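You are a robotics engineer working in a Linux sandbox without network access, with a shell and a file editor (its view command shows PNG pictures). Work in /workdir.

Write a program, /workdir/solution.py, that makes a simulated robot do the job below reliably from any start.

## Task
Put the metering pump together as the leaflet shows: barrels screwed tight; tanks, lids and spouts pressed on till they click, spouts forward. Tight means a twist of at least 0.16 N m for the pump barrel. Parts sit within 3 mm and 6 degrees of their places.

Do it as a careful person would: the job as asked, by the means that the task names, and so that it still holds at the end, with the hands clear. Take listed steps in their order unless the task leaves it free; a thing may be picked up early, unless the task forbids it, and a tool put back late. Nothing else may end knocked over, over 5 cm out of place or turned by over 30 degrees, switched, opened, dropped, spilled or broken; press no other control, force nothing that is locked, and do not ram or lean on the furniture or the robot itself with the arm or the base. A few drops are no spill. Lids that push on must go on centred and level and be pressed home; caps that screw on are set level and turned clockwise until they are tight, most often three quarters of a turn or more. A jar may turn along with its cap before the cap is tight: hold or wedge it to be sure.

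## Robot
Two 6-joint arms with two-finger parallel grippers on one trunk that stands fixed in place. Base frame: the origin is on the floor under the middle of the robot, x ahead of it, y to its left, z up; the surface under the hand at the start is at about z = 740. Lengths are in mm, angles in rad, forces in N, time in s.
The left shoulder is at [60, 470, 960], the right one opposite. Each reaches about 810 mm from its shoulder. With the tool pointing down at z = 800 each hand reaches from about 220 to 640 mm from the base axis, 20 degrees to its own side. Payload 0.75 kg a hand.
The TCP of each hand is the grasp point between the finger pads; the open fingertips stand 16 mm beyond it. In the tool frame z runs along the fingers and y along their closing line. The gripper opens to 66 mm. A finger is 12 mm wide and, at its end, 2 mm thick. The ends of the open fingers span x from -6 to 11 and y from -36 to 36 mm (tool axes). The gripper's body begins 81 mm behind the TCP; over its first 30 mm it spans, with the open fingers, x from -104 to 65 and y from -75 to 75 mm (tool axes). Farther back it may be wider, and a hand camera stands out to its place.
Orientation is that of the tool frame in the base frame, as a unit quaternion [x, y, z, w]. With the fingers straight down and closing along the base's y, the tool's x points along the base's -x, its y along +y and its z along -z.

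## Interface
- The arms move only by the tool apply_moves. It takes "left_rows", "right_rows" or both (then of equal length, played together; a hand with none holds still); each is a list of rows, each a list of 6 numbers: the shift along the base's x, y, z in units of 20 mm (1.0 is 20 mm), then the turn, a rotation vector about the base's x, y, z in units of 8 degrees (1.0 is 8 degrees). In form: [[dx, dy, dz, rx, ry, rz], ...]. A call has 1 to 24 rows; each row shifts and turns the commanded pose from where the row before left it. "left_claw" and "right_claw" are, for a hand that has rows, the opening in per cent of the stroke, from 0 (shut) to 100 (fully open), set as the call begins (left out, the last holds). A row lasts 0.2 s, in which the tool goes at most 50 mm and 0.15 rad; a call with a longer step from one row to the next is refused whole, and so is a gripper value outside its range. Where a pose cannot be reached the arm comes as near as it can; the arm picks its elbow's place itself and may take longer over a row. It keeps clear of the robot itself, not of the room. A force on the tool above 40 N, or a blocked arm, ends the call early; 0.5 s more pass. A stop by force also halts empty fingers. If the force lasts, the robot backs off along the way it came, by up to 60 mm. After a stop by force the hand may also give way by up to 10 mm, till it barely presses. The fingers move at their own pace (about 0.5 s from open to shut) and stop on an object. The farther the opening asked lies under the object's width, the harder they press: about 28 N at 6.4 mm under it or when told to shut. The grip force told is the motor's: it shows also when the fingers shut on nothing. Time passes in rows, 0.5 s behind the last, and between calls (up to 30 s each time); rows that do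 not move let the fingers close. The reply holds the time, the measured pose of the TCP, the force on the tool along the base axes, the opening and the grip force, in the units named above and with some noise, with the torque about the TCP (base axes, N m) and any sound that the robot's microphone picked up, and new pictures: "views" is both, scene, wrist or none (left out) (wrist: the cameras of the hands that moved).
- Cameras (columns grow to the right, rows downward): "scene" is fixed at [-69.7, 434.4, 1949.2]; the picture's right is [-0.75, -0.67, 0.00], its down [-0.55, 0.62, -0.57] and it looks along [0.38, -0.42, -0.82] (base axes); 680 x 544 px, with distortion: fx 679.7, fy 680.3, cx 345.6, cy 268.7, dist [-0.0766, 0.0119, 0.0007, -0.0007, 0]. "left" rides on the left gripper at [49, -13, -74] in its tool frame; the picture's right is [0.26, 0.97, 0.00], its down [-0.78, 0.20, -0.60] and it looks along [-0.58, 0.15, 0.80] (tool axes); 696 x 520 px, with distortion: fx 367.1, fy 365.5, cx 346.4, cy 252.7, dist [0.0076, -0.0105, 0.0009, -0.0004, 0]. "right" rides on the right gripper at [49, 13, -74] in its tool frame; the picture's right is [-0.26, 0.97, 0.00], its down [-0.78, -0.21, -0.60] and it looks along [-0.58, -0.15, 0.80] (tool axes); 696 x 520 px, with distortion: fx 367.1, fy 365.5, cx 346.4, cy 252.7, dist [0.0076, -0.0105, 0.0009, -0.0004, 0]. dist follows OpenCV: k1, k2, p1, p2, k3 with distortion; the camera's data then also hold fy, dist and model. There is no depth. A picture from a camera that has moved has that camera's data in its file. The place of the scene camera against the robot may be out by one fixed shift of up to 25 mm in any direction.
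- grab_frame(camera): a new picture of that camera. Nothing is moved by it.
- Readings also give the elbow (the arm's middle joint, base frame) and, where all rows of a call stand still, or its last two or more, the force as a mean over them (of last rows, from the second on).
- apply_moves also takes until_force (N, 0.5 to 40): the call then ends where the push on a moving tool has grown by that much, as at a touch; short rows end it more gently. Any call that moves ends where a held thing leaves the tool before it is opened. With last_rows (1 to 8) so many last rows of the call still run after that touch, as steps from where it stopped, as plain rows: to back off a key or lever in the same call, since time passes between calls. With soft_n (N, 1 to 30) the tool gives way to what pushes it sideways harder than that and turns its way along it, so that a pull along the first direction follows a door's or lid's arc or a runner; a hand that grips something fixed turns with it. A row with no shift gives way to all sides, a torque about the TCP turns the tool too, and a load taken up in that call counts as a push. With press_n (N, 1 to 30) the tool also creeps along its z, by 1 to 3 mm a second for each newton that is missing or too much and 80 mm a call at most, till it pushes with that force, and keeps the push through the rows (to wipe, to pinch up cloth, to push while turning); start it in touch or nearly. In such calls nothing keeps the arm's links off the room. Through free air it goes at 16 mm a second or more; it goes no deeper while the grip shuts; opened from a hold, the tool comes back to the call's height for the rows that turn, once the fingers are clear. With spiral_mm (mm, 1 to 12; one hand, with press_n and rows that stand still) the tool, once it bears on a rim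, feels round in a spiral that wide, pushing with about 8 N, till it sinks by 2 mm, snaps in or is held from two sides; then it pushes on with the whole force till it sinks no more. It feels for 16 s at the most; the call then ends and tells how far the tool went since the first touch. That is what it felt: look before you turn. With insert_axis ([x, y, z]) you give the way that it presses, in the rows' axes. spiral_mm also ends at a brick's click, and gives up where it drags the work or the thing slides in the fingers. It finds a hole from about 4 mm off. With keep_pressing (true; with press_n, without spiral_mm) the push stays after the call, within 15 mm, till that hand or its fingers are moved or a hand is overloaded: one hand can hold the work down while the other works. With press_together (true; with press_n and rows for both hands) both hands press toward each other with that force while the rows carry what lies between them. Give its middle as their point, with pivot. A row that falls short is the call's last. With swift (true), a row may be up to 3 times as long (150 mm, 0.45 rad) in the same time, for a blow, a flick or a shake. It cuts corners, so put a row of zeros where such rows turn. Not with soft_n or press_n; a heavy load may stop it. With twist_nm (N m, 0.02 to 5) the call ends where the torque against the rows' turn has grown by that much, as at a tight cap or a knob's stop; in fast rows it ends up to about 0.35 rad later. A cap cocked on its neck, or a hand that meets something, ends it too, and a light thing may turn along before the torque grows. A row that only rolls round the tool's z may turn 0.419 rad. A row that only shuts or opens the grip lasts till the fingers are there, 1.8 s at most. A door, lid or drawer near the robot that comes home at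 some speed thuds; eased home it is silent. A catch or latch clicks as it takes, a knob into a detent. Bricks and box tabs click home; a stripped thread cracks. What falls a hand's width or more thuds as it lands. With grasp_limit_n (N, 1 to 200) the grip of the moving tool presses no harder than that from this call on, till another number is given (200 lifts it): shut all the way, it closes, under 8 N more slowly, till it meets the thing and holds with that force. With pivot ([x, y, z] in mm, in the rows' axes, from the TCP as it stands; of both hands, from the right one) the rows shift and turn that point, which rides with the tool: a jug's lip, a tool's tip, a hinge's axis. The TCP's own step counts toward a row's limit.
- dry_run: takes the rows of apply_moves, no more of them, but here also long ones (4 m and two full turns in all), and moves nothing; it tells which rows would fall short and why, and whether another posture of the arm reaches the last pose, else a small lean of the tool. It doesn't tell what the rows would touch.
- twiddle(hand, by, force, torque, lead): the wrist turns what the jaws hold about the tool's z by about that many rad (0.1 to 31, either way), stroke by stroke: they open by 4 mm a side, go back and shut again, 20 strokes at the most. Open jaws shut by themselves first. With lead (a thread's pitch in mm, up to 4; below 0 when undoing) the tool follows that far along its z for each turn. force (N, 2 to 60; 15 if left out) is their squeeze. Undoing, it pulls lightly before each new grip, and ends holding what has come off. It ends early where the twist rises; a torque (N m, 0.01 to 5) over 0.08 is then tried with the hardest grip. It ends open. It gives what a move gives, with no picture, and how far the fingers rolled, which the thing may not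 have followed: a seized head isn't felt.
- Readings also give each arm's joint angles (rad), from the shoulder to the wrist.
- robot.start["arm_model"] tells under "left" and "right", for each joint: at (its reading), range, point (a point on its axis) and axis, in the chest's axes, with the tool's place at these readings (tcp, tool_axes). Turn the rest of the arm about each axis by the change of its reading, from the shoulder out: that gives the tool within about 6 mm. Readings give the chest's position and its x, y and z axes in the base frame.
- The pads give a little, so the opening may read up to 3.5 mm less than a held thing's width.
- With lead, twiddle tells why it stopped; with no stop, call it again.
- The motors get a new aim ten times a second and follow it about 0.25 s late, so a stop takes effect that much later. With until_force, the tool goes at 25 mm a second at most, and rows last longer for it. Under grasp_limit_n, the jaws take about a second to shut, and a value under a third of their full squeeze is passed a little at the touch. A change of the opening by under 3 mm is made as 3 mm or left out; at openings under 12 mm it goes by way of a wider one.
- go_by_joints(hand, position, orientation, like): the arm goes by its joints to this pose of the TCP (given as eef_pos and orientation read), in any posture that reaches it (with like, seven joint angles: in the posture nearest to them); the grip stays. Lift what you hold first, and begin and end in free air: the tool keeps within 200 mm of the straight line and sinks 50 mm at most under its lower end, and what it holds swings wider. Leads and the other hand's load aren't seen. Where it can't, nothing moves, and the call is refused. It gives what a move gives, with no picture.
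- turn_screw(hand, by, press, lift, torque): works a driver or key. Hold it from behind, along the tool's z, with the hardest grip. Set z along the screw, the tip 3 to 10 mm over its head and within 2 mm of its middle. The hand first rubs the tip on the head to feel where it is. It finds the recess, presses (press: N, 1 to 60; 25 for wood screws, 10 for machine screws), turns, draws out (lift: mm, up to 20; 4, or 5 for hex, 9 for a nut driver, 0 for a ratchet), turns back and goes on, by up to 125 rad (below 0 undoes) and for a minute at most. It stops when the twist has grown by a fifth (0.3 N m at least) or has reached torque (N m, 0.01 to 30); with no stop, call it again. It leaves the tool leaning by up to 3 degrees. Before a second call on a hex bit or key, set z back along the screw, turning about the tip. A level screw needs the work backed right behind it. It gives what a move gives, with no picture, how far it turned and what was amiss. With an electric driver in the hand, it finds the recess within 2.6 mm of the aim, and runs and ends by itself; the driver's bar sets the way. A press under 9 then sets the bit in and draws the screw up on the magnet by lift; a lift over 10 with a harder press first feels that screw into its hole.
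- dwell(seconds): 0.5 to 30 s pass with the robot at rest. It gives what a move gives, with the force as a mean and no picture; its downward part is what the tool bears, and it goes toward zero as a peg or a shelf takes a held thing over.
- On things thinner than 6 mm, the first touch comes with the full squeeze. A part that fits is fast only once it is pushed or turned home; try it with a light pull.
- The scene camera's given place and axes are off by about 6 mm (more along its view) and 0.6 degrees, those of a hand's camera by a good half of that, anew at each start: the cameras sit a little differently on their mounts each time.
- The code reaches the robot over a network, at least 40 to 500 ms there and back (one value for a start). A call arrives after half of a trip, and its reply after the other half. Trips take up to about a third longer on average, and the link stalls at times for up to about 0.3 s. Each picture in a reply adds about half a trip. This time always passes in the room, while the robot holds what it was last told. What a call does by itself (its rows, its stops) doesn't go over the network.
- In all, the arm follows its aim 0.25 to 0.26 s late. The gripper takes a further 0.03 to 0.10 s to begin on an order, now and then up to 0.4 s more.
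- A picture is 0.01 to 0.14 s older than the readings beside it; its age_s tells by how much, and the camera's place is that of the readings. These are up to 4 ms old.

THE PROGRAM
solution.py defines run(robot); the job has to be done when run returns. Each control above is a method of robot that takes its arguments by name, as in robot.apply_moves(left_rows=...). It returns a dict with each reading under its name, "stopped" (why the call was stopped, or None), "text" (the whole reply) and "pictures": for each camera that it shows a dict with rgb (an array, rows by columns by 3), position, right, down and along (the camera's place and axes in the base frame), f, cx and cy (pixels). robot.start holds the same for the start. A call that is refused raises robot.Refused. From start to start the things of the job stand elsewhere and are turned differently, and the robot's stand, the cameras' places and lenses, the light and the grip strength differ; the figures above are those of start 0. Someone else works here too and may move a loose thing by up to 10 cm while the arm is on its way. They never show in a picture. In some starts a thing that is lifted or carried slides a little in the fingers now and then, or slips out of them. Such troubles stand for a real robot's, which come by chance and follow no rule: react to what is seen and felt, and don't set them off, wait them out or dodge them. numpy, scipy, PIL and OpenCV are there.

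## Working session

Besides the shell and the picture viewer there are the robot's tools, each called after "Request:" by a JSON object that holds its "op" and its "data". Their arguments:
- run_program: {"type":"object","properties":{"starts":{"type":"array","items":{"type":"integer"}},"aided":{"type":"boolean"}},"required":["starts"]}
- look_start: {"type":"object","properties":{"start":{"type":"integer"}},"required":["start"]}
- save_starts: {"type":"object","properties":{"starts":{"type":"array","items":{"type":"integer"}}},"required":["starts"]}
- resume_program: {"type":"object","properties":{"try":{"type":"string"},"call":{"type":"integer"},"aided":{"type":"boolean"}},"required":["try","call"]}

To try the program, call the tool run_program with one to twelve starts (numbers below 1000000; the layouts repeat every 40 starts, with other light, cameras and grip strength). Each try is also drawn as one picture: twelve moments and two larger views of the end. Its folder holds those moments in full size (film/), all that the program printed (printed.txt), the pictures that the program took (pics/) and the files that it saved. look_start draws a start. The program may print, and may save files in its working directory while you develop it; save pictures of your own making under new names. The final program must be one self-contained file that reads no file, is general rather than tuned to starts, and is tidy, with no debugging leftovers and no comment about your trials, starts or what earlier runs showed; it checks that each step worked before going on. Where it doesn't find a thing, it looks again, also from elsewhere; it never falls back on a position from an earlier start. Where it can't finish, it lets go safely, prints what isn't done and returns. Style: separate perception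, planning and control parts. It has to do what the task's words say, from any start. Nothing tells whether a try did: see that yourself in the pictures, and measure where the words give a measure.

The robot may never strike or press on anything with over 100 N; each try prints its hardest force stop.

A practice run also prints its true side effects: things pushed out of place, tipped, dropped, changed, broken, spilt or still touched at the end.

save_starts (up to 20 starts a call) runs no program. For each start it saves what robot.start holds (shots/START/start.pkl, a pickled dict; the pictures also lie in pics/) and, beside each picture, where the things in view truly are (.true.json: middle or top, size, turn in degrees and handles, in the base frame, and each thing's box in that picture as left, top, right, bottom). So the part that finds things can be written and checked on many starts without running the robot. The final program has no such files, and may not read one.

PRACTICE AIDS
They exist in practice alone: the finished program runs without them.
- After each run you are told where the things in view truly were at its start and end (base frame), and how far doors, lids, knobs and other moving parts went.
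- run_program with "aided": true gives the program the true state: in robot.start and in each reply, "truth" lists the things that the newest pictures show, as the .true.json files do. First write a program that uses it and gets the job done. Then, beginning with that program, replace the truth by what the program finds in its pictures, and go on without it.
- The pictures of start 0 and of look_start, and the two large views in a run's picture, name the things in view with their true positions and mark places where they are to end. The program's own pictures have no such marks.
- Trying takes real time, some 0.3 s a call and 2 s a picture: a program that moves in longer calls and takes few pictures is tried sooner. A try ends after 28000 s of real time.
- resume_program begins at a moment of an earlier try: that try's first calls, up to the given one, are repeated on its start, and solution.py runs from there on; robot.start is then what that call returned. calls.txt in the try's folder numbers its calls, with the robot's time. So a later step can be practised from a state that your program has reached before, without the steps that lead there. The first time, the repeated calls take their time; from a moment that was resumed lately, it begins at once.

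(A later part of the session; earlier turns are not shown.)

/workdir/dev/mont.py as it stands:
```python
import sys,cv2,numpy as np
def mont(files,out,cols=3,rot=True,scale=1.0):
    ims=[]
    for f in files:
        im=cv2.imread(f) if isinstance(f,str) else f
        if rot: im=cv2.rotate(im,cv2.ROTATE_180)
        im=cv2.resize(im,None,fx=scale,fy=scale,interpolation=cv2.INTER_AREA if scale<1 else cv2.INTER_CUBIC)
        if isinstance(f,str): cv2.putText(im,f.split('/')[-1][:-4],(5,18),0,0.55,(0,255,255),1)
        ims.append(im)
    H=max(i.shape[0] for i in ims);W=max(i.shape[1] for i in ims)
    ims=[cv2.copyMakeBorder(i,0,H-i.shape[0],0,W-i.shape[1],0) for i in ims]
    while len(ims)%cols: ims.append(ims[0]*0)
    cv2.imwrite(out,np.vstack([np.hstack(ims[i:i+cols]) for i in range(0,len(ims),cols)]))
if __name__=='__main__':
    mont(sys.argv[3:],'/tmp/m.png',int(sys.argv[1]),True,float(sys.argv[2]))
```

```bash
cd /workdir/runs; n=$(grep -n "===== spout" 027_start2/log.txt | head -1 | cut -d: -f1); tail -n +$n 027_start2/log.txt | cut -c1-210 
```

```text
[699] ===== spout -1 2.5 [('left', 35, 20, [-62, 316, 0]), ('left', 35, 20, [-67, -19, 29])]
      t=1464 real=1751 cpu=96
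[703]    refit spout 0.39 0.45 69 True [-0.24  0.4  -0.    0.07 -0.1  -0.83]
[703]    refit spout 0.53 0.69 85 True [-0.54  0.33 -0.2   0.12  0.09 -0.26]
[706]    refit spout 0.58 0.7 75 True [-0.73  0.27  0.03 -0.15 -0.01  0.06]
[708]    reached [ 0.42  0.43  0.05 -0.03 -0.08 -0.17]
[710]    shut 19.1 20 26.4 [-0.26  0.96 -0.5  -0.01  0.06 -0.1 ]
[711]    standing 0.54 47 [-0.7   0.62  0.55  0.01 -0.01 -0.27]
[713]       TRUTH spout [-51, 301, 59] foot 24.0 tilt 0 yaw 37
[713]    held 0.61 63 [ 0.58 -0.52 -0.47 -0.58 -0.53 -0.  ] | moved 0.59 62 [ 0.72 -0.63 -0.33 -0.4  -0.44 -0.  ]
[713]   -->  -1 [-67.95 -20.    29.82] 1.3
[713]    aside [ 0.  0. 35.]
[716]       TRUTH spout [-90, -17, 95] foot 60.0 tilt 1 yaw -97
[716]    held 0.53 61 [-0.05 -0.01 -2.01 -0.24  0.76  0.55] | moved 0.59 68 [ 0.53  0.11 -2.64 -0.34  1.74  0.4 ]
[716]    base 0.83 190 [ 0.03 -0.37 -0.32 -0.09 -0.05  0.01]
[719]       TRUTH spout [-91, -18, 85] foot 50.0 tilt 1 yaw -98
[719]    held 0.59 65 [ 0.11 -0.04 -2.   -0.25 -0.03  0.19] | moved 0.66 73 [ 1.39  0.12 -2.8  -0.08 -1.5   0.24]
[719]    base 0.75 176 [ 0.02  0.07 -0.08 -0.08  0.01  0.03]
[721]     settle [ 0.31  0.21 -0.34] [-0.15  0.31  0.18]
[722]     lower 10.2 [ 0.91  0.73 10.91] [ 0.9 -1.5  3.4] 
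[723]     lower 8.2 [0.76 0.67 9.31] [-0.1 -2.7  4.3] 
[724]     lower 6.2 [0.7  0.55 6.69] [ 1.1 -3.4  3.2] 
[725]     lower 4.2 [0.78 0.51 4.57] [-1.2  0.8  3.5] 
[726]     lower 2.2 [0.65 0.44 2.78] [-0.8 -0.6  4.4] 
[727]     lower 0.2 [0.85 0.43 1.16] [ 1.4 -4.1  4.4] 
[728]     lower -1.8 [1.16 0.28 1.16] [-1.4 -2.3  6.3] 
[729]     press 4 [1.29 0.31 1.05] [-0.25 -2.09  9.78] 
[730]     press 8 [1.4  0.26 1.04] [-0.5  -0.33 11.92] 
[731]     press 12 [1.4  0.31 0.95] [ 0.29 -2.55 14.85] 
[732]     press 16 [1.03 0.36 0.1 ] [-0.08 -0.68 16.29] snap
[736]       TRUTH spout [-89, -17, 65] foot 30.0 tilt 0 yaw -98
[736]    refit spout 0.8 0.82 56 True [-0.03  0.09  0.63 -0.08 -1.3  -6.76]
[739]    refit spout 0.75 0.8 69 True [ 0.53 -0.96  0.25  1.    1.17  3.3 ]
[739] ===== spout 1 5.5 [('left', -15, 20, [-49, 370, 0]), ('left', -15, 20, [123, 240, 0]), ('left', 35, 20, [123, 240, 0]), ('left', 35, 20, [-67, 20, 29])]
      t=1551 real=1840 cpu=103
[741]    refit spout 0.61 0.74 69 True [-0.29  0.26  0.08 -0.22  0.32  0.3 ]
[744]    refit spout 0.7 0.79 84 True [-0.25  0.48  0.1  -0.15 -0.16  0.26]
[746]    reached [ 0.13 -0.18 -0.72 -0.02  0.08  0.06]
[748]    shut 19.1 20 27.3 [ 0.08 -0.16 -1.31 -0.04 -0.04  0.12]
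[749]    standing 0.4 29 [ 0.09 -0.34  0.   -0.46 -0.68 -0.16]
[751]       TRUTH spout [-70, 370, 60] foot 25.0 tilt 0 yaw -90
[751]    held 0.45 32 [-0.    0.03  0.17  0.08 -0.05 -0.05] | moved 0.45 32 [-0.01  0.03  0.18  0.08 -0.04 -0.04]
[751]   -->  None [ 75. 240.   0.] 5.7
[754]       TRUTH spout [64, 258, 67] foot 31.0 tilt 1 yaw -150
[754]    held 0.44 32 [ 0.06 -0.12 -0.18 -0.04 -0.08 -0.29] | moved 0.46 34 [ 0.12  0.   -0.44  0.47  0.19 -0.08]
[757]     lower 4.8 [ 4.08 -2.62  5.13] [ 3.7 -1.5  2.1] snap
[758]     lower 2.8 [ 4.06 -2.62  3.31] [ 0.3 -0.3  2. ] snap
[759]     lower 0.8 [ 3.91 -2.62  0.86] [-0.1 -0.3  2.5] snap
[760]     lower -1.2 [ 3.89 -2.47 -0.25] [ 0.2 -1.1  4.5] snap
[761]     lower -3.2 [ 3.89 -2.44 -0.34] [-0.8 -0.9  8.5] snap
[764] ===== spout 1 3.0 [('left', 35, 20, [79, 237, 0]), ('left', 35, 20, [-67, 20, 29])]
      t=1611 real=1898 cpu=109
[767]       TRUTH spout [69, 256, 35] foot 0.0 tilt 0 yaw -150
[767]    refit spout 0.5 0.63 74 True [ 0.18  0.35  0.11 -0.02  0.26 -0.07]
[770]    refit spout 0.6 0.72 104 True [0.95 0.3  0.39 0.09 0.35 0.14]
[772]    reached [ 0.22 -0.12  0.79 -0.06  0.11  0.03]
[774]    shut 18.6 20 27.4 [ 0.84 -1.08  0.6   0.03 -0.06  0.03]
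[775]    standing 0.46 52 [ 0.22 -0.4   0.11 -0.13 -0.3   0.27]
[777]       TRUTH spout [69, 254, 58] foot 23.0 tilt 1 yaw -150
[777]    held 0.54 59 [-0.03  0.04 -0.01 -0.06  0.17  0.17] | moved 0.54 59 [-0.04  0.05 -0.01 -0.07  0.17  0.17]
[777]   -->  1 [-67.85  20.76  29.49] 2.0
[777]    aside [ 0.  0. 35.]
[780]       TRUTH spout [-97, 26, 74] foot 28.0 tilt 31 yaw -97
[780]    held 0.16 17 [ 0.06 -0.14 -0.25  0.1  -0.31  0.31] | moved 0.37 38 [ 1.98 -0.58 -5.24 -0.57 -3.13 -0.  ]
[782]       TRUTH spout [-96, 24, 95] foot 48.0 tilt 31 yaw -97; spout [-89, -17, 65] foot 30.0 tilt 0 yaw -98
[782]    held 0.11 13 [-0.3  -0.03 -0.01  0.72  0.87 -0.02] | moved 0.21 22 [ 0.53 -0.14 -4.68  0.02 -0.75 -0.01]
[782]    base 0.7 122 [ 0.09 -0.29 -0.45 -0.18 -0.01  0.02]
[785]       TRUTH spout [-95, 25, 66] foot 19.0 tilt 31 yaw -96
[785]    held 0.23 24 [-0.03 -0.03  0.67  0.33  0.36 -0.38] | moved 0.27 24 [ 2.33 -0.8  -0.59 -3.22 -9.05  0.54]
[785]    base 0.72 130 [ 0.16  0.37  0.5   0.05 -0.02  0.02]
[787]     settle [ 2.03 -5.34  6.97] [-1.23 -0.84 -0.23]
[788]     settle [ 2.62 -5.28  6.81] [-1.77 -1.49 -0.39]
[789]     settle [ 1.53 -4.5   6.24] [-2.   -1.48 -0.35]
[790]     settle [-0.23 -3.29  4.  ] [-2.33 -1.55 -0.56]
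[791]     settle [-0.91 -3.    3.74] [-2.44 -1.62 -0.62]
[792]     settle [-1.96 -2.28  3.5 ] [-2.42 -1.64 -0.6 ]
[793]     settle [-1.71 -2.14  3.46] [-2.81 -1.59 -0.47]
[794]     settle [-1.47 -2.12  3.45] [-2.79 -1.69 -0.64]
[795]     lower 14.0 [-1.56 -2.15 16.01] [-5.2 -0.9 25.1] 
[796]     lower 12.0 [-1.17 -2.25 15.98] [-3.2 -0.9 26.6] 
[797]       TRUTH spout [-97, 23, 67] foot 21.0 tilt 28 yaw -96
[797]    held 0.25 26 [-0.42  0.32 -0.63  0.51  0.98 -0.1 ] | moved 0.3 29 [-1.54  0.16 -6.04  0.37  1.04 -0.44]
[797]    base 0.56 105 [ 0.7   0.17  0.42  0.05 -0.01 -0.04]
[797]    missed [-1.49 -2.23 14.12]
[800]     settle [ 1.6   2.14 -2.55] [ 0.42 -0.    0.34]
[801]     settle [-1.5   4.28 -3.51] [1.08 0.44 0.42]
[802]     settle [-1.24  4.31 -3.58] [1.5 0.7 0.7]
[803]     settle [-1.42  1.56 -4.51] [1.58 0.84 0.35]
[804]     settle [-1.31  1.06 -5.07] [1.67 0.99 0.84]
[805]     settle [-0.99  1.45 -4.4 ] [1.83 1.22 0.69]
[806]     settle [-0.96  1.55 -4.24] [2.14 1.33 0.55]
[807]     settle [-1.12  2.36 -3.56] [2.22 1.45 0.74]
[808]     lower 6.9 [-0.77  1.67  8.44] [ 0.3 -2.2  4.5] 
[809]     lower 4.9 [-0.75  0.96  7.34] [-2.7  0.2  7.1] 
[810]     lower 2.9 [-0.9   0.63  4.56] [ 0.9 -2.3  4.1] 
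[811]     lower 0.9 [-1.02  0.68  2.28] [ 0.5 -3.2  3.9] 
[812]     lower -1.1 [-0.94  0.56  0.48] [ 0.4 -3.   4.3] 
[813]     lower -3.1 [-0.57  0.49 -0.59] [-0.7 -2.4  6.6] 
[814]     lower -5.1 [-0.45  0.36 -0.96] [-2.7  1.6  9.3] 
[815]     press 4 [-0.36  0.24 -1.08] [-3.07  1.41 11.96] 
[816]     press 8 [ 0.04  0.   -1.45] [-3.26  1.59 14.96] snap
[820]       TRUTH spout [-89, 21, 65] foot 30.0 tilt 0 yaw -89
[820]    refit spout 0.73 0.77 70 True [-0.96 -0.61  0.16  0.17 -0.08  0.25]
[823]    refit spout 0.69 0.77 70 True [-0.24 -0.69 -0.13 -0.08 -0.2   1.02]
[830]    refit blue lid 0.94 0.98 52 True [-0.47 -0.84 -0.53  0.32  0.39 -0.  ]
[830]    refit red lid 0.99 1.0 43 True [ 0.08 -0.83 -1.11  0.41  0.61 -0.  ]
[830]    refit yoke 0.69 0.77 303 True [-0.76 -0.32  0.11 -0.26 -1.51 -0.24]
[830]    refit spout 0.63 0.69 51 True [-0.24 -0.8  -0.02 -0.2   0.03 -7.37]
[830]    refit spout 0.49 0.56 33 False [-0.23 -0.7   0.2   0.04  0.03  0.75]
[832] END t=1756 real=2069 cpu=115 rss=327
```

```bash
cd /workdir; cat src/c_vision.py src/d_finding.py
```

```text
from b2_kit import *
# =============================================================================================
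# Perception: pictures, outlines and pose fitting
# =============================================================================================

BOARD_TINT = np.array([-0.22, -0.17])      # log(R/G) and log(B/G) of the board in white light
FINGER = [np.array(hull) for hull in (     # convex hulls in tool axes, y from the jaw's opening
    [(8.3, 0, 16), (-1.7, 0, 16), (8, 1, 16), (-1, 1, 16), (20, 6.5, -37), (19.4, 23.8, -36.4),
     (-27.7, 7.5, -58.9), (-9, 20, -25), (3, 9.2, -59.4)],
    [(20, 6.3, -39), (25.5, 26, -43.3), (27, 9, -48), (28.1, 25, -47.7), (30, 10, -56), (28, 24.9, -54.5),
     (27, 11, -64), (20.4, 24.6, -62.1), (8, 11, -75), (5.7, 28.3, -72.3), (3, 7, -36), (3, 26, -36)])]


class Lighting:
    """How the green board looks to one camera; it gives the white point and the exposure."""

    def __init__(self):
        self.tint, self.level = BOARD_TINT, math.log(100)

    def update(self, red, blue, level):
        green, warm = -0.8 * red - 0.6 * blue, 0.6 * red - 0.8 * blue
        board = (green > 0.16) & (green < 0.5) & (np.abs(warm) < 0.3) & (level > math.log(45))
        if board.mean() > 0.03:
            self.tint = np.array([np.median(red[board]), np.median(blue[board])])
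            self.level = np.median(level[board])


def material_maps(rgb, lighting):
    """For each pixel, how well it matches each material (0 to 1)."""
    logs = np.log(cv2.GaussianBlur(rgb.astype(np.float32), (0, 0), 0.8) + 8)
    red, blue, level = logs[..., 0] - logs[..., 1], logs[..., 2] - logs[..., 1], logs.max(2)
    lighting.update(red[::4, ::4], blue[::4, ::4], level[::4, ::4])
    white = (lighting.tint - BOARD_TINT).astype(np.float32)
    red, blue, level = red - white[0], blue - white[1], level - np.float32(lighting.level)
    maps = np.zeros((UNKNOWN + 1, *level.shape), np.float32)
    maps[BLUE] = ramp(blue, 0.10, 0.26) * ramp(-red, 0.05, 0.2)
    maps[RED] = ramp(red + 0.6 * blue, 0.14, 0.32)
    maps[BRASS] = ramp(-blue - np.maximum(red, 0), 0.27, 0.45)
    rest = np.clip(1 - maps.sum(0), 0, 1)
    maps[WOOD] = rest * ramp(0.6 * red - 0.8 * blue, 0.2, 0.34)
    maps[GREEN] = (rest - maps[WOOD]) * ramp(-0.8 * red - 0.6 * blue, 0.10, 0.19) * ramp(level, -1.3, -0.9)
    neutral = rest - maps[WOOD] - maps[GREEN]
    maps[BLACK] = np.maximum(neutral * ramp(-level, 0.15, 0.55), ramp(-level, 1.0, 1.4))
    maps[WHITE] = neutral * ramp(level, -0.3, 0.1)
    maps[GREY] = neutral * ramp(level, -0.9, -0.5)
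    return maps


class View:
    """One picture with the best known pose of its camera."""

    def __init__(self, picture, camera, lighting):
        self.rgb = np.ascontiguousarray(picture["rgb"], np.uint8)
        self.size = np.array(self.rgb.shape[1::-1])
        self.focal = np.array([picture["f"], picture.get("fy", picture["f"])])
        self.middle = np.array([picture["cx"], picture["cy"]])
        self.lens = np.array(picture.get("dist", np.zeros(5)), float)
        self.camera = camera
        self.maps = (material_maps(self.rgb, lighting) * 255).astype(np.uint8)
        self.free = np.ones(self.rgb.shape[:2], np.uint8)

    @property
    def eye(self):
        return self.camera[:3, 3]

    def project(self, points):
        local = (points - self.eye) @ self.camera[:3, :3]
        flat = np.clip(local[..., :2] / np.maximum(local[..., 2:], 1e-3), -30, 30)
        return (flat + self._bend(np.clip(flat, -1.1, 1.1))) * self.focal + self.middle

    def rays(self, pixels):
        bent = (pixels - self.middle) / self.focal
        flat = bent - self._bend(bent - self._bend(bent))
        return unit(np.c_[flat, np.ones(len(flat))]) @ self.camera[:3, :3].T

    def _bend(self, flat):
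        k1, k2, p1, p2, k3 = self.lens
        x, y = flat[..., 0], flat[..., 1]
        r2 = x * x + y * y
        radial = r2 * (k1 + r2 * (k2 + r2 * k3))
        return np.stack([x * radial + 2 * p1 * x * y + p2 * (r2 + 2 * x * x),
                         y * radial + 2 * p2 * x * y + p1 * (r2 + 2 * y * y)], -1)

    def _index(self, pixels):
        at = np.clip(np.rint(pixels), 0, self.size - 1).astype(int)
        return at[..., 1], at[..., 0]

    def sees(self, pixels):
        inside = ((pixels > 2) & (pixels < self.size - 3)).all(-1)
        return inside & (self.free[self._index(pixels)] > 0)

    def match(self, material, pixels):
        return self.maps[(material, *self._index(pixels))] / np.float32(255)

    def brightness(self, pixels):
        return np.log(self.rgb[self._index(pixels)].mean(-1) + 8)

    def finger_rims(self, tool, opening):
        """For each piece of the fingers, the corners on its outline: in tool axes and in the picture."""
        for hull, side in itertools.product(FINGER, (1, -1)):
            corners = (hull + Y * opening / 2) * [1, side, 1]
            pixels = self.project(move(tool, corners))
            rim = cv2.convexHull(pixels.astype(np.float32), returnPoints=False)[:, 0]
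            yield corners[rim], pixels[rim]

    def hide_fingers(self, tool, opening, margin=3):
        self.free[:] = 1
        for _, pixels in self.finger_rims(tool, opening):
            cv2.fillConvexPoly(self.free, np.rint(pixels).astype(np.int32), 0)
        self.free = cv2.erode(self.free, np.ones((2 * margin + 1, 2 * margin + 1), np.uint8))


def cast(scene, eye, rays):
    """Depth, material, body and piece that each ray meets in a list of (shape, pose)."""
    depth = np.full(len(rays), np.inf)
    material, body, piece = np.full(len(rays), UNKNOWN), np.full(len(rays), -1), np.full(len(rays), -1)
    for k, (shape, T) in enumerate(scene):
        to_centre = move(T, shape.centre) - eye
        near = np.flatnonzero(to_centre @ to_centre - (rays @ to_centre) ** 2 < (shape.bound + 1) ** 2)
        if len(near):
            reach, hit = shape.cast(move(inverse(T), eye), rays[near] @ T[:3, :3])
            first = reach < depth[near]
            near, hit = near[first], hit[first]
            depth[near], material[near], body[near], piece[near] = reach[first], shape.material[hit], k, hit
    return depth, material, body, piece


@dataclass
class Outline:
    points: np.ndarray      # in the shape's frame
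    pixels: np.ndarray
    normals: np.ndarray     # in the picture, pointing out of the piece
    inner: np.ndarray       # materials on both sides
    outer: np.ndarray
    weight: np.ndarray


def visible_outline(view, shape, T, others):
    """The edges of a shape that should show in a view as borders between materials."""
    points, steps, pieces = shape.edges(move(inverse(T), view.eye))
    pixels = view.project(move(T, points))
    tangents = view.project(move(T, points + steps * 0.01)) - pixels
    keep = view.sees(pixels)
    points, pixels, tangents, pieces = points[keep], pixels[keep], tangents[keep] * 100, pieces[keep]
    normals = unit(tangents[:, ::-1] * [1, -1])
    probes = np.vstack([pixels, pixels + normals * 0.8, pixels - normals * 0.8])
    depth, material, body, piece = (
        a.reshape(3, -1) for a in cast([(shape, T), *others], view.eye, view.rays(probes)))
    own = (body == 0) & (piece == pieces)
    keep = (own[1] != own[2]) & (material[1] != material[2])
    keep &= depth[0] > np.linalg.norm(move(T, points) - view.eye, axis=1) - 1.5
    normals[own[1]] *= -1
    inner, outer = np.where(own[1], material[1:], material[:0:-1])
    weight = np.minimum(np.linalg.norm(tangents, axis=1) / 4, 1)
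    return Outline(points[keep], pixels[keep], normals[keep], inner[keep], outer[keep], weight[keep])


def find_edges(view, outline, reach):
    """Offset of the best matching edge along each normal (px), and how clear it is (0 to 1)."""
    offsets = np.arange(-reach - 4, reach + 5)
    probes = outline.pixels[:, None] + outline.normals[:, None] * offsets[:, None]
    tangents = outline.normals[:, None, ::-1] * [1, -1]
    colours = np.mean([cv2.remap(view.rgb, (probes + tangents * k).astype(np.float32), None, cv2.INTER_LINEAR)
                       for k in (-1, 0, 1)], 0, np.float32)

    def at(values, shift):
        return values[:, 4 + shift:len(offsets) - 4 + shift]

    def sides(material):
        match = view.match(material[:, None], probes)
        return (at(match, -2) + at(match, -3)) / 2, (at(match, 2) + at(match, 3)) / 2

    step = (at(colours, 1) - at(colours, -1)) + 0.4 * (at(colours, 2) - at(colours, -2))
    slope = np.linalg.norm(step, axis=2)
    (inner_in, inner_out), (outer_in, outer_out) = sides(outline.inner), sides(outline.outer)
    contrast = np.clip(np.maximum(inner_in - inner_out, (outer_out - outer_in) * (0.5 + inner_in / 2)), 0, 1)
    darker_inside = (outline.inner == BLACK) * 1 - (outline.outer == BLACK)
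    possible = at(view.sees(probes), 0) & (darker_inside[:, None] * step.sum(2) >= 0)
    strong = slope ** 2 / (slope ** 2 + 35 ** 2)
    clear = (0.7 * contrast * slope / (slope + 15) + 0.3 * strong) * possible
    clear[:, 1:-1] *= (slope[:, 1:-1] >= slope[:, :-2]) & (slope[:, 1:-1] >= slope[:, 2:])
    score = clear * np.exp(-0.5 * (offsets[4:-4] / reach) ** 2)
    best, rows = score[:, 1:-1].argmax(1) + 1, np.arange(len(score))
    before, peak, after = (slope[rows, best + k] for k in (-1, 0, 1))
    fraction = np.clip(0.5 * (after - before) / np.maximum(2 * peak - before - after, 1e-3), -0.5, 0.5)
    return best - reach + fraction, clear[rows, best]


@dataclass
class Fit:
    pose: np.ndarray
    information: np.ndarray     # inverse covariance of a step about the shape's origin
    found: float                # weight of the edges that were found where the shape has them
    expected: float             # weight of the edges that should show

    @property
    def share(self):
        return self.found / max(self.expected, 1e-9)


def edge_equations(view, T, outline, reach):
    """Linear equations (rows, offsets, weights) that the edges of one view put on a step of T."""
    offsets, clear = find_edges(view, outline, reach)
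    points = move(T, outline.points)
    slopes = np.stack([((view.project(points + axis * 0.01) - outline.pixels) * outline.normals).sum(1)
                       for axis in (X, Y, Z)], 1) * 100
    return np.c_[slopes, np.cross(points - T[:3, 3], slopes)], offsets, outline.weight * ramp(clear, 0.03, 0.5)


def robust_step(rows, offsets, weights, prior, away, reach):
    """Solves edge equations, with little heed to outliers, for a step and its information matrix."""
    step = np.zeros(len(prior))
    for scale in np.geomspace(reach, max(reach / 6, 0.5), 6):
        trust = weights / (1 + ((offsets - rows @ step) / scale) ** 2) ** 2 / max(scale, 1) ** 2
        information = (rows.T * trust) @ rows
        step = np.linalg.solve(information + prior, (rows.T * trust) @ offsets - prior @ away)
    return step, information


def fit_pose(views, shape, start, prior, others=(), reaches=(12, 8, 5, 3, 3), guess=None):
    """Moves a shape onto its edges in the views. The prior is an information matrix about start."""
    T, fit = start if guess is None else guess, Fit(start, np.zeros((6, 6)), 0.0, 0.0)
    for reach in reaches:
        outlines = [(view, visible_outline(view, shape, T, others)) for view in views]
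        equations = [edge_equations(view, T, line, reach) for view, line in outlines if len(line.points)]
        if not equations:
            break
        rows, offsets, weights = map(np.concatenate, zip(*equations))
        step, information = robust_step(rows, offsets, weights, prior, difference(T, start), reach)
        T = displaced(T, step)
        fit = Fit(T, information, float(weights[np.abs(offsets - rows @ step) < 1.2].sum()),
                  float(sum(line.weight.sum() for _, line in outlines)))
    return fit


def spread(shift, turn):
    """An information matrix from standard deviations (mm and degrees, one or three of each)."""
    return np.diag(np.r_[np.ones(3) * shift, np.radians(np.ones(3) * turn)] ** -2.0)


def spread_about(T, frame, shift, turn):
    """The same for a pose T, with the deviations given about the origin and the axes of another frame."""
    axes, lever = frame[:3, :3].T, frame[:3, 3] - T[:3, 3]
    change = np.block([[axes, axes @ np.cross(np.eye(3), lever).T], [0 * axes, axes]])
    return change.T @ spread(shift, turn) @ change


def finger_shift(view, tool, opening):
    """How far the open fingers are from where the tool's pose has them, in tool axes."""
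    shift = np.zeros(3)
    for reach in (30, 16, 8, 4, 3):
        T, points, normals = tool @ pose(shift), [], []
        for corners, pixels in view.finger_rims(T, opening):
            points += [np.linspace(a, b, 24)[2:-2] for a, b in zip(corners, np.roll(corners, -1, 0))]
            normals.append(np.repeat(unit((np.roll(pixels, -1, 0) - pixels)[:, ::-1] * [1, -1]), 20, 0))
        points, normals = np.vstack(points), np.vstack(normals)
        pixels = view.project(move(T, points))
        view.hide_fingers(T, opening, 0)
        keep = view.sees(pixels + 3 * normals)
        view.free[:] = 1
        same = np.ones(keep.sum(), int)
        outline = Outline(points[keep], pixels[keep], normals[keep], BLACK * same, UNKNOWN * same, 0.3 * same)
        rows, offsets, weights = edge_equations(view, T, outline, reach)
        shift += robust_step(rows[:, :3] @ T[:3, :3], offsets, weights, np.eye(3) / 16, shift, reach)[0]
    return shift
from c2_world import *
# =============================================================================================
# Perception: finding things
# =============================================================================================


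def search_base(view, height, middle, span, yaws):
    """The level pose, with the plate's top at a height, in which the base's coloured marks fit a view best."""
    cell, half = 3.0, 30
    marks = np.mgrid[-half:half + 1, -half:half + 1].reshape(2, -1).T * cell
    count = int(span / cell) + half
    ground = middle + np.mgrid[-count:count + 1, -count:count + 1].transpose(1, 2, 0) * cell
    pixels = view.project(np.dstack([ground, np.full(ground.shape[:2], height)]))
    blue, red, green = (view.match(material, pixels) * view.sees(pixels) for material in (BLUE, RED, GREEN))
    best = (-np.inf, None)
    for yaw in yaws:
        points = np.c_[marks @ rot_z(yaw)[:2, :2], np.full(len(marks), PLATE_TOP)]
        seen = cast([(BASE, pose())], Z * 1e4, unit(points - Z * 1e4))[1].reshape(2 * half + 1, -1)
        plate = (seen == GREY).astype(np.float32)
        score = sum(cv2.matchTemplate(found.astype(np.float32), (seen == material) * share - plate * blame, cv2.TM_CCORR)
                    for found, material, share, blame in
                    ((blue, BLUE, np.float32(1), 0.3), (red, RED, np.float32(1), 0.3), (green, GREEN, np.float32(0), 0.15)))
        row, column = np.unravel_index(score.argmax(), score.shape)
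        share = score.max() / np.isin(seen, (BLUE, RED)).sum()
        if share > best[0]:
            best = share, pose([*ground[row + half, column + half], height - PLATE_TOP], rot_z(yaw))
    return best


def search_leaflet(views):
    """The pose of the leaflet's front, which stands behind the board and is brighter than what is around it."""
    along = np.linspace(-1, 1, 9)
    rim = np.array([(0, 200 * a, 0) for a in along] + [(0, 210 * s, 130 + 120 * a) for a in along for s in (1, -1)])
    out = np.array([-Z] * 9 + [Y, -Y] * 9) * 6
    poses = np.array([pose([x, y, TABLE_TOP], rot_z(yaw) @ rot_y(LEAFLET_LEAN)) for x in range(200, 360, 8)
                      for y in range(-160, 161, 10) for yaw in np.radians(np.arange(-26, 27, 2))])
    inner, outer = ((rim + side * out) @ poses[:, :3, :3].transpose(0, 2, 1) + poses[:, None, :3, 3] for side in (-1, 1))
    score = np.zeros(len(poses))
    for view in views:
        a, b = view.project(inner), view.project(outer)
        rise = np.clip(view.brightness(a) - view.brightness(b), -0.15, 0.15)
        score += (rise * view.match(WHITE, a) * view.sees(a) * view.sees(b)).sum(1)
    return fit_pose(views, LEAFLET, poses[score.argmax()], spread([8, 8, 1], [0.3, 1, 2]), [(BOARD, pose())])


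@dataclass
class Sketch:
    """How a shape should look in a view, on a grid of pixels."""
    pixels: np.ndarray
    cell: float             # area of a cell of the grid (px)
    on: np.ndarray          # where the shape shows
    material: np.ndarray
    height: np.ndarray      # of the point that shows


def sketch(view, shape, T, others=()):
    corners = view.project(move(T, shape.edge_points[::3]))
    low, high = np.maximum(corners.min(0), 0), np.minimum(corners.max(0), view.size)
    if (high <= low).any():
        return None
    step = max(1.0, math.sqrt((high - low).prod()) / 22)
    pixels = np.dstack(np.meshgrid(*(np.arange(a - 3 * step, b + 3 * step, step) for a, b in zip(low, high))))
    rays = view.rays(pixels.reshape(-1, 2))
    depth, material, body, _ = cast([(shape, T), *others], view.eye, rays)
    height = view.eye[2] + rays[:, 2] * np.where(body == 0, depth, 0)
    return Sketch(pixels, step ** 2, *(a.reshape(pixels.shape[:2]) for a in (body == 0, material, height)))


def likeness(views, kind, T, others, unseen=0.0):
    """How well the colours on and around a thing in a pose agree with the views (0 to 1).

    A thing whose own colour would be hidden gets the value unseen for that.
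    """
    sums = np.zeros((3, 2))
    for view in views:
        drawn = sketch(view, kind.shape, T, others)
        if drawn is None:
            continue
        seen, coloured = view.sees(drawn.pixels), drawn.material == kind.colour
        colour, green = view.match(kind.colour, drawn.pixels), view.match(GREEN, drawn.pixels)
        near, beyond = (cv2.dilate(drawn.on.astype(np.uint8), np.ones((size, size))) > 0 for size in (3, 7))
        for k, (where, agreement) in enumerate(((drawn.on & coloured, colour), (drawn.on & ~coloured, 1 - green),
                                                (beyond & ~near & ~coloured, 1 - colour))):
            sums[k] += agreement[where & seen].sum(), (where & seen).sum()
    colour, rest, around = (sums[:, 0] + [10 * unseen, 1, 1]) / (sums[:, 1] + [10, 1, 1])
    return colour * (0.4 + 0.6 * rest) * around


def ground_under(point, bodies):
    """The height of the table, the board or the base under a point."""
    return 300 - cast([body for body in bodies if body[0] in (BASE, BOARD, TABLE)], point * [1, 1, 0] + 300 * Z, -Z[None])[0][0]


def facing(views, point, count=5):
    """The nearest views that have a point in sight."""
    return sorted((view for view in views if view.sees(view.project(point))),
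                  key=lambda view: np.linalg.norm(view.eye - point))[:count]


def point_at(view, pixel, height):
    ray = view.rays(pixel[None])[0]
    return view.eye + np.multiply.outer((height - view.eye[2]) / ray[2], ray)


def strange_patches(views, colour, bodies):
    """Patches of a colour that show against the ground, in more than one view: (view, middle, area)."""
    patches, places = [], []
    plain = np.array([shape in (BOARD, TABLE, RACK.shape) for shape, _ in bodies] + [False])
    for view in views:
        _, labels, stats, middles = cv2.connectedComponentsWithStats((view.maps[colour] > 110) * view.free)
        for label in np.flatnonzero(stats[1:, 4] >= 12) + 1:
            pixels = np.argwhere(labels == label)[::stats[label, 4] // 12, ::-1]
            rays = view.rays(pixels)
            depth, material, body, _ = cast(bodies, view.eye, rays)
            on_plate = (material == GREY) & (np.abs(view.eye[2] + depth * rays[:, 2] - PLATE_TOP) < 2)
            if rays[:, 2].max() > -0.35 or ((plain[body] | on_plate) & (material != colour)).mean() < 0.5:
                continue
            inmost = pixels[np.linalg.norm(pixels - middles[label], axis=1).argmin()]
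            points = point_at(view, inmost, np.arange(TABLE_TOP, 100, 3))
            seen, same = np.zeros((2, len(points)))
            for other in views:
                at = other.project(points)
                seen, same = seen + other.sees(at), same + other.sees(at) * other.match(colour, at)
            support = (same - 1) / np.maximum(seen - 1, 1) * (np.abs(points[:, :2] - [60, 0]) < [290, 560]).all(1)
            if support.max() > 0.3:
                patches.append((view, middles[label], stats[label, 4]))
                places.append(points[support.argmax()])
    order = sorted(range(len(patches)), key=lambda k: -patches[k][2])
    return [patches[k] for rank, k in enumerate(order)
            if sum(np.linalg.norm(places[k] - places[j]) < 15 for j in order[:rank]) < 4]


def guesses(view, middle, area, kind, attitudes, bodies):
    """Poses in which a thing would account for a patch of its colour."""
    grounds = {round(max(ground_under(point_at(view, middle, height), bodies), TABLE_TOP)) for height in (-8, 15, 35)}
    for ground, attitude in itertools.product(grounds, attitudes):
        centre = move(attitude, kind.shape.centre)
        T = shifted(attitude, point_at(view, middle, ground + centre[2]) - centre)
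        if not (drawn := sketch(view, kind.shape, T)):
            continue
        count, labels = cv2.connectedComponents((drawn.on & (drawn.material == kind.colour)).astype(np.uint8))
        for patch in (labels == label for label in range(1, count)):
            if 0.3 < area / (patch.sum() * drawn.cell) < 2.5:
                height = drawn.height[patch].mean()
                yield shifted(T, point_at(view, middle, height) - point_at(view, drawn.pixels[patch].mean(0), height))


def has_room(kind, T, bodies):
    """Whether a thing in a pose is clear of the known bodies; the wooden ones are fixed on the board."""
    if kind.colour == WOOD and abs(ground_under(T[:3, 3], bodies)) > 1:
        return False
    points = move(T, kind.shape.surface[::7])
    return all(shape.distance(move(inverse(at), points)).min() > -4 for shape, at in bodies
               if shape not in (BOARD, TABLE, RACK.shape)
               and np.linalg.norm(move(at, shape.centre) - points[0]) < shape.bound + 2 * kind.shape.bound)


def examine(views, kind, T, bodies, level):
    """Fits a thing from a rough pose, kept level or free to tilt; gives the fit's merit and its pose."""
    near = facing(views, move(T, kind.shape.centre))
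    if len(near) < 2:
        return 0.0, T
    fit = fit_pose(near, kind.shape, T, spread([6, 6, 2], [0.5, 0.5, 8]) if level else spread(6, 15), bodies)
    merit = fit.share * math.sqrt(likeness(near, kind, fit.pose, bodies)) * has_room(kind, fit.pose, bodies)
    trace('     try',kind.name,round(fit.share,2),round(merit,2),fit.pose[:3,3],round(np.degrees(tilt_of(fit.pose)))) #dev
    return merit * (1 if level else 0.88), fit.pose


def leanings(kind, T, bodies):
    """Poses near a level one in which a thing would be propped up on something."""
    for lean, azimuth in itertools.product((0.2, 0.45), np.radians(np.arange(0, 360, 90))):
        leaning = turned(T, from_rotvec(rot_z(azimuth) @ X * lean), move(T, kind.shape.centre))
        points = move(leaning, kind.shape.surface)
        sunk = max(ground_under(point, bodies) - point[2] for point in points[points[:, 2].argsort()[:40:4]])
        yield shifted(leaning, Z * np.clip(sunk, -10, 10))


def find_thing(views, kind, bodies):
    """The best pose, beside the known bodies, of a thing of a kind in the views; or None."""
    patches, found = strange_patches(views, kind.colour, bodies), [(0.0, None)]
    for up in kind.ups:
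        attitudes, tried = kind.resting(up), []
        poses = {tuple(np.rint(T[:3] / [0.1, 0.1, 0.1, 5]).flat): T
                 for patch in patches for T in guesses(*patch, kind, attitudes, bodies)}
        ranked = [(likeness(facing(views, move(T, kind.shape.centre), 3), kind, T, bodies), T)
                  for T in poses.values() if has_room(kind, T, bodies)]
        trace('   ranked',len(patches),len(ranked)) #dev
        for rough, T in sorted(ranked, key=itemgetter(0), reverse=True):
            if rough > 0.12 and len(tried) < 12 and sum(np.linalg.norm(T[:3, 3] - at) < 25 for at in tried) < 4:
                tried.append(T[:3, 3])
                found.append(examine(views, kind, T, bodies, True))
        merit, T = max(found, key=itemgetter(0))
        if 0.15 < merit < 0.7 and kind.colour != WOOD:
            found += [examine(views, kind, leaning, bodies, False) for leaning in leanings(kind, T, bodies)]
        if merit > 0.4:
            break
    merit, T = max(found, key=itemgetter(0))
    trace('  found',kind.name,round(merit,2)) #dev
    return T if merit > 0.28 else None
```

```bash
cd /workdir/dev; cat pic.py; cat replay.py; python pic.py 027_start2 713 716 719 736 739 777 780 785 797
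```

```text
"pic.py run n n n ... : montage of the pictures of calls"
from rec import *
from mont import mont
C=load(f'/workdir/runs/{sys.argv[1]}/calls.pkl'); ims=[]
for n in map(int,sys.argv[2:]):
    while not C[n][2]['pictures']: n-=1
    for c,p in decode(C[n][2])['pictures'].items():
        im=np.ascontiguousarray((255*(p['rgb'][:,:,::-1]/255)**0.8).astype(np.uint8)); im=cv2.rotate(im,cv2.ROTATE_180) if c!='scene' else im; cv2.putText(im,str(n),(5,25),0,0.9,(0,255,255),2); ims.append(im)
mont(ims,'/tmp/m.png',min(len(ims),2 if len(ims)<5 else 3),False,1.0 if len(ims)<5 else 0.75)
"replay.py RUN: runs solution.py (dev build) on recorded calls, in /tmp/replay"
import sys,os; sys.path.insert(0,'/workdir/dev')
from rec import *
os.makedirs('/tmp/replay',exist_ok=True); os.chdir('/tmp/replay')
g={'__name__':'__main__'}; exec(compile(open('/workdir/solution.py').read(),'solution.py','exec'),g)
r=Replay(sys.argv[1])
try: g['run'](r)
except Replay.End: print('end of the record at',r.n)
```

View /tmp/m.png

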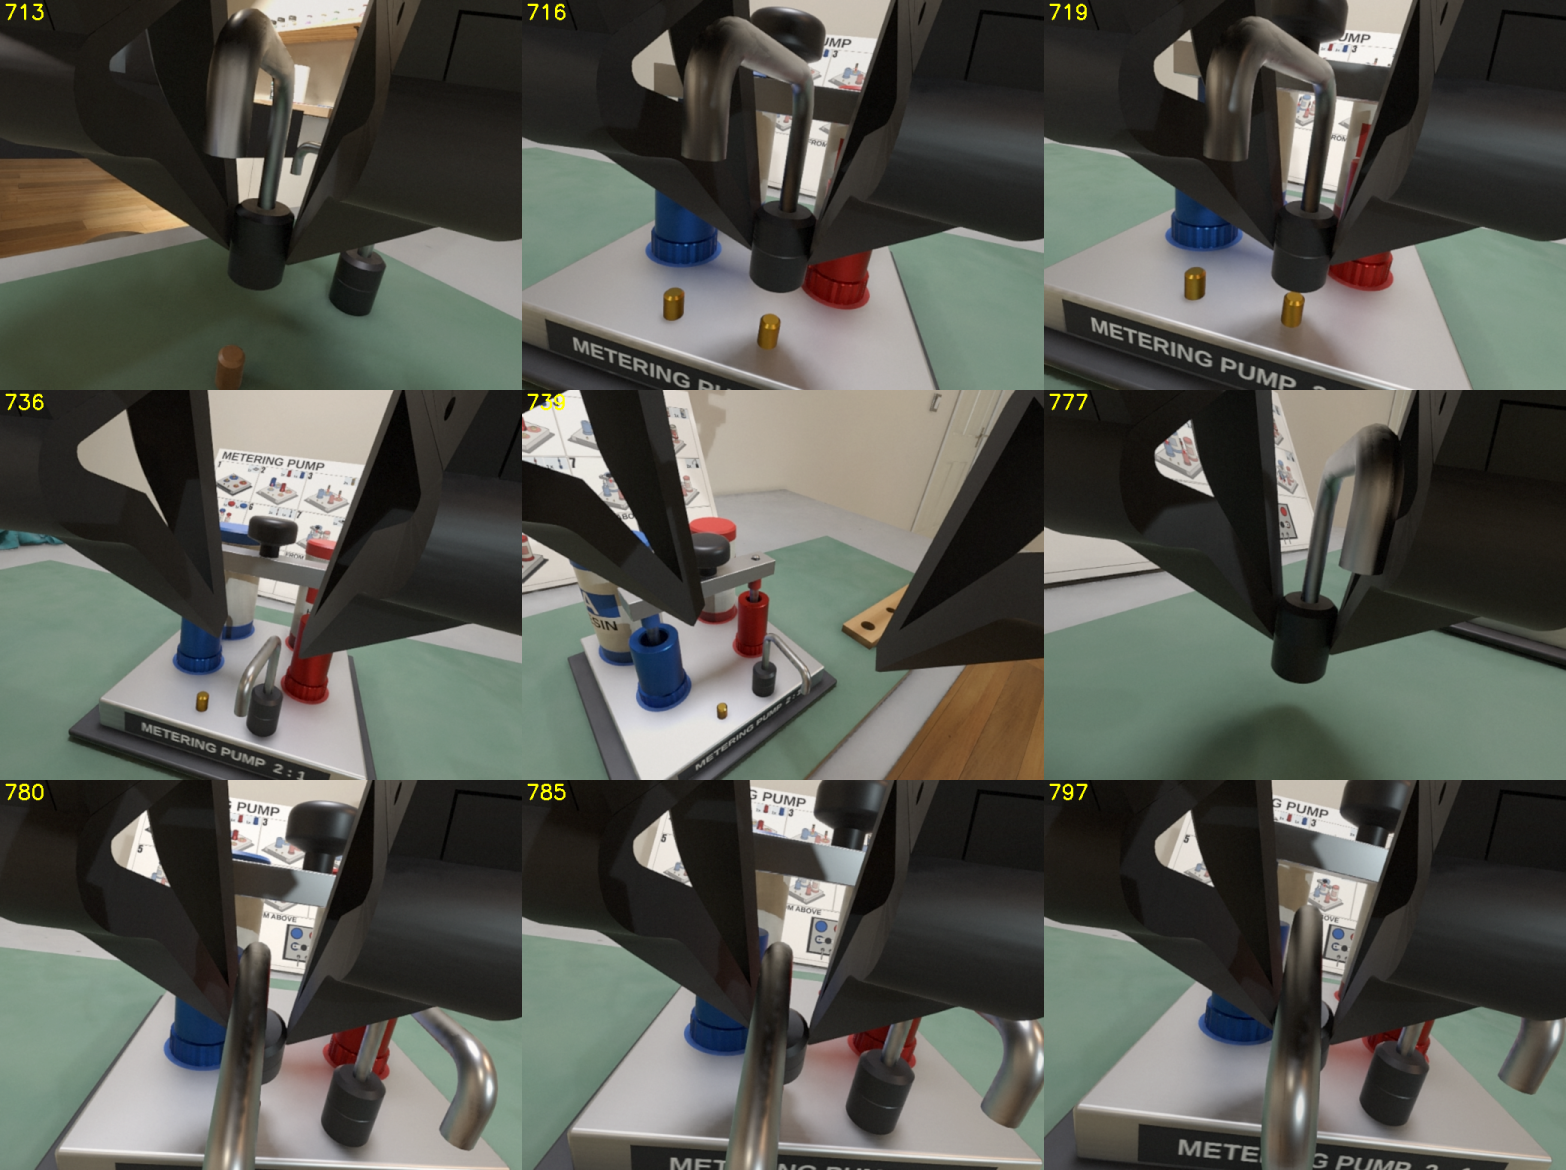

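```bash
cd /workdir/dev; python pic.py 027_start15 785 788 798 801 814 817 825 828 841
```

```text
(no output)
```

View /tmp/m.png

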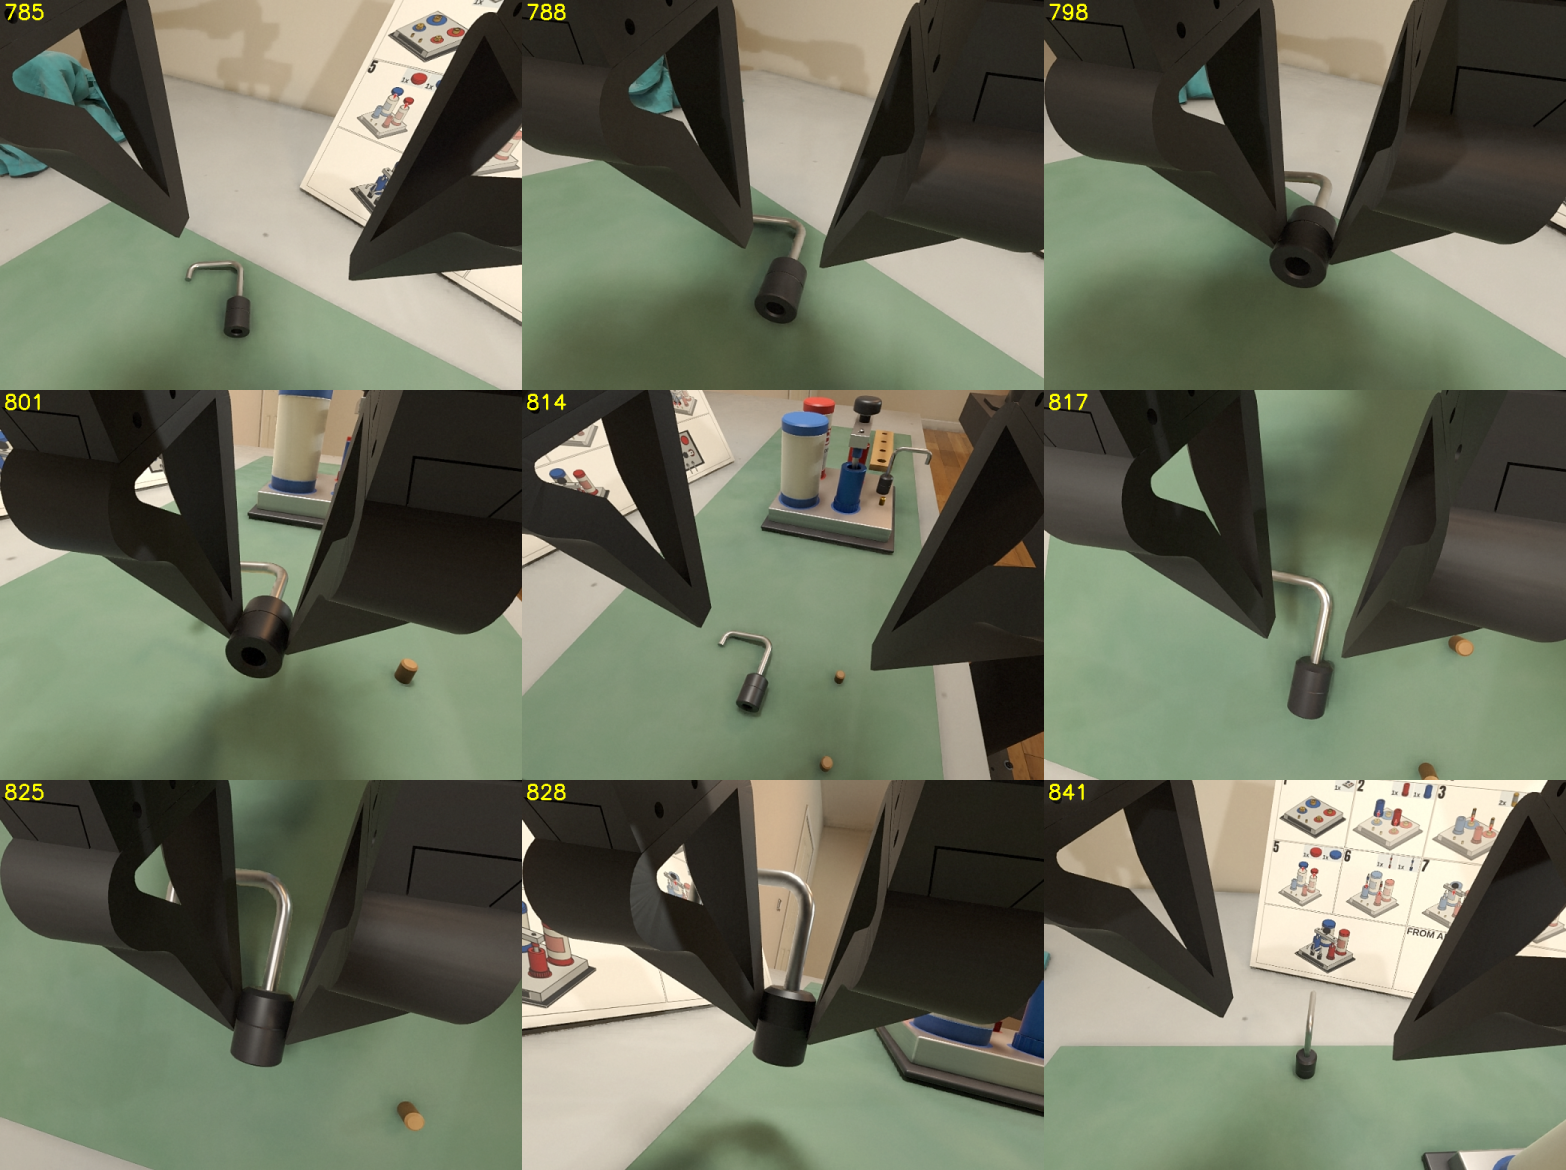

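```bash
cd /workdir/dev; cp ../solution.py /workdir/dev/sol027.py; cat > st.py <<'E'
"load a saved job state with a dev build"
import sys,os,types,pickle,gzip
sys.path.insert(0,'/workdir/dev')
from rec import *
def build(path='/workdir/solution.py'):
    m=types.ModuleType('sol'); g=m.__dict__; sys.modules['sol']=m
    exec(compile(open(path).read(),path,'exec'),g); return g
def state(g,run,call,robot=None):
    return g['_load'](robot,f'/workdir/runs/{run}/state_{call}.pkl')
E
python - <<'E'
from st import *
g=build('sol027.py')
print(sorted(int(f[6:-4]) for f in os.listdir('/workdir/runs/027_start15') if f.startswith('state')))
for c in (783,811,838):
    job=state(g,'027_start15',c)
    for p in job.world.parts:
        if p.kind.name=='spout' and p.side is None: print(c,p.pose, p.centre)
E
```

```text
[54, 180, 291, 334, 340, 389, 433, 476, 509, 553, 600, 650, 696, 711, 783, 811, 838, 861, 873, 896, 917, 939, 954, 978, 992, 1018, 1042, 1055, 1076, 1107]
783 [[ -0.53  -0.     0.85 134.91]
 [  0.85  -0.     0.53 217.92]
 [  0.     1.     0.     9.68]
 [  0.     0.     0.     1.  ]] [174.77 218.45   9.72]
811 [[  1.     0.    -0.    18.96]
 [ -0.     0.    -1.   349.11]
 [ -0.     1.     0.     9.02]
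 [  0.     0.     0.     1.  ]] [ -1.62 314.97   9.22]
838 [[  1.     0.    -0.01 173.8 ]
 [ -0.     1.     0.   189.23]
 [  0.01  -0.     1.     0.54]
 [  0.     0.     0.     1.  ]] [153.06 189.4   34.58]
```

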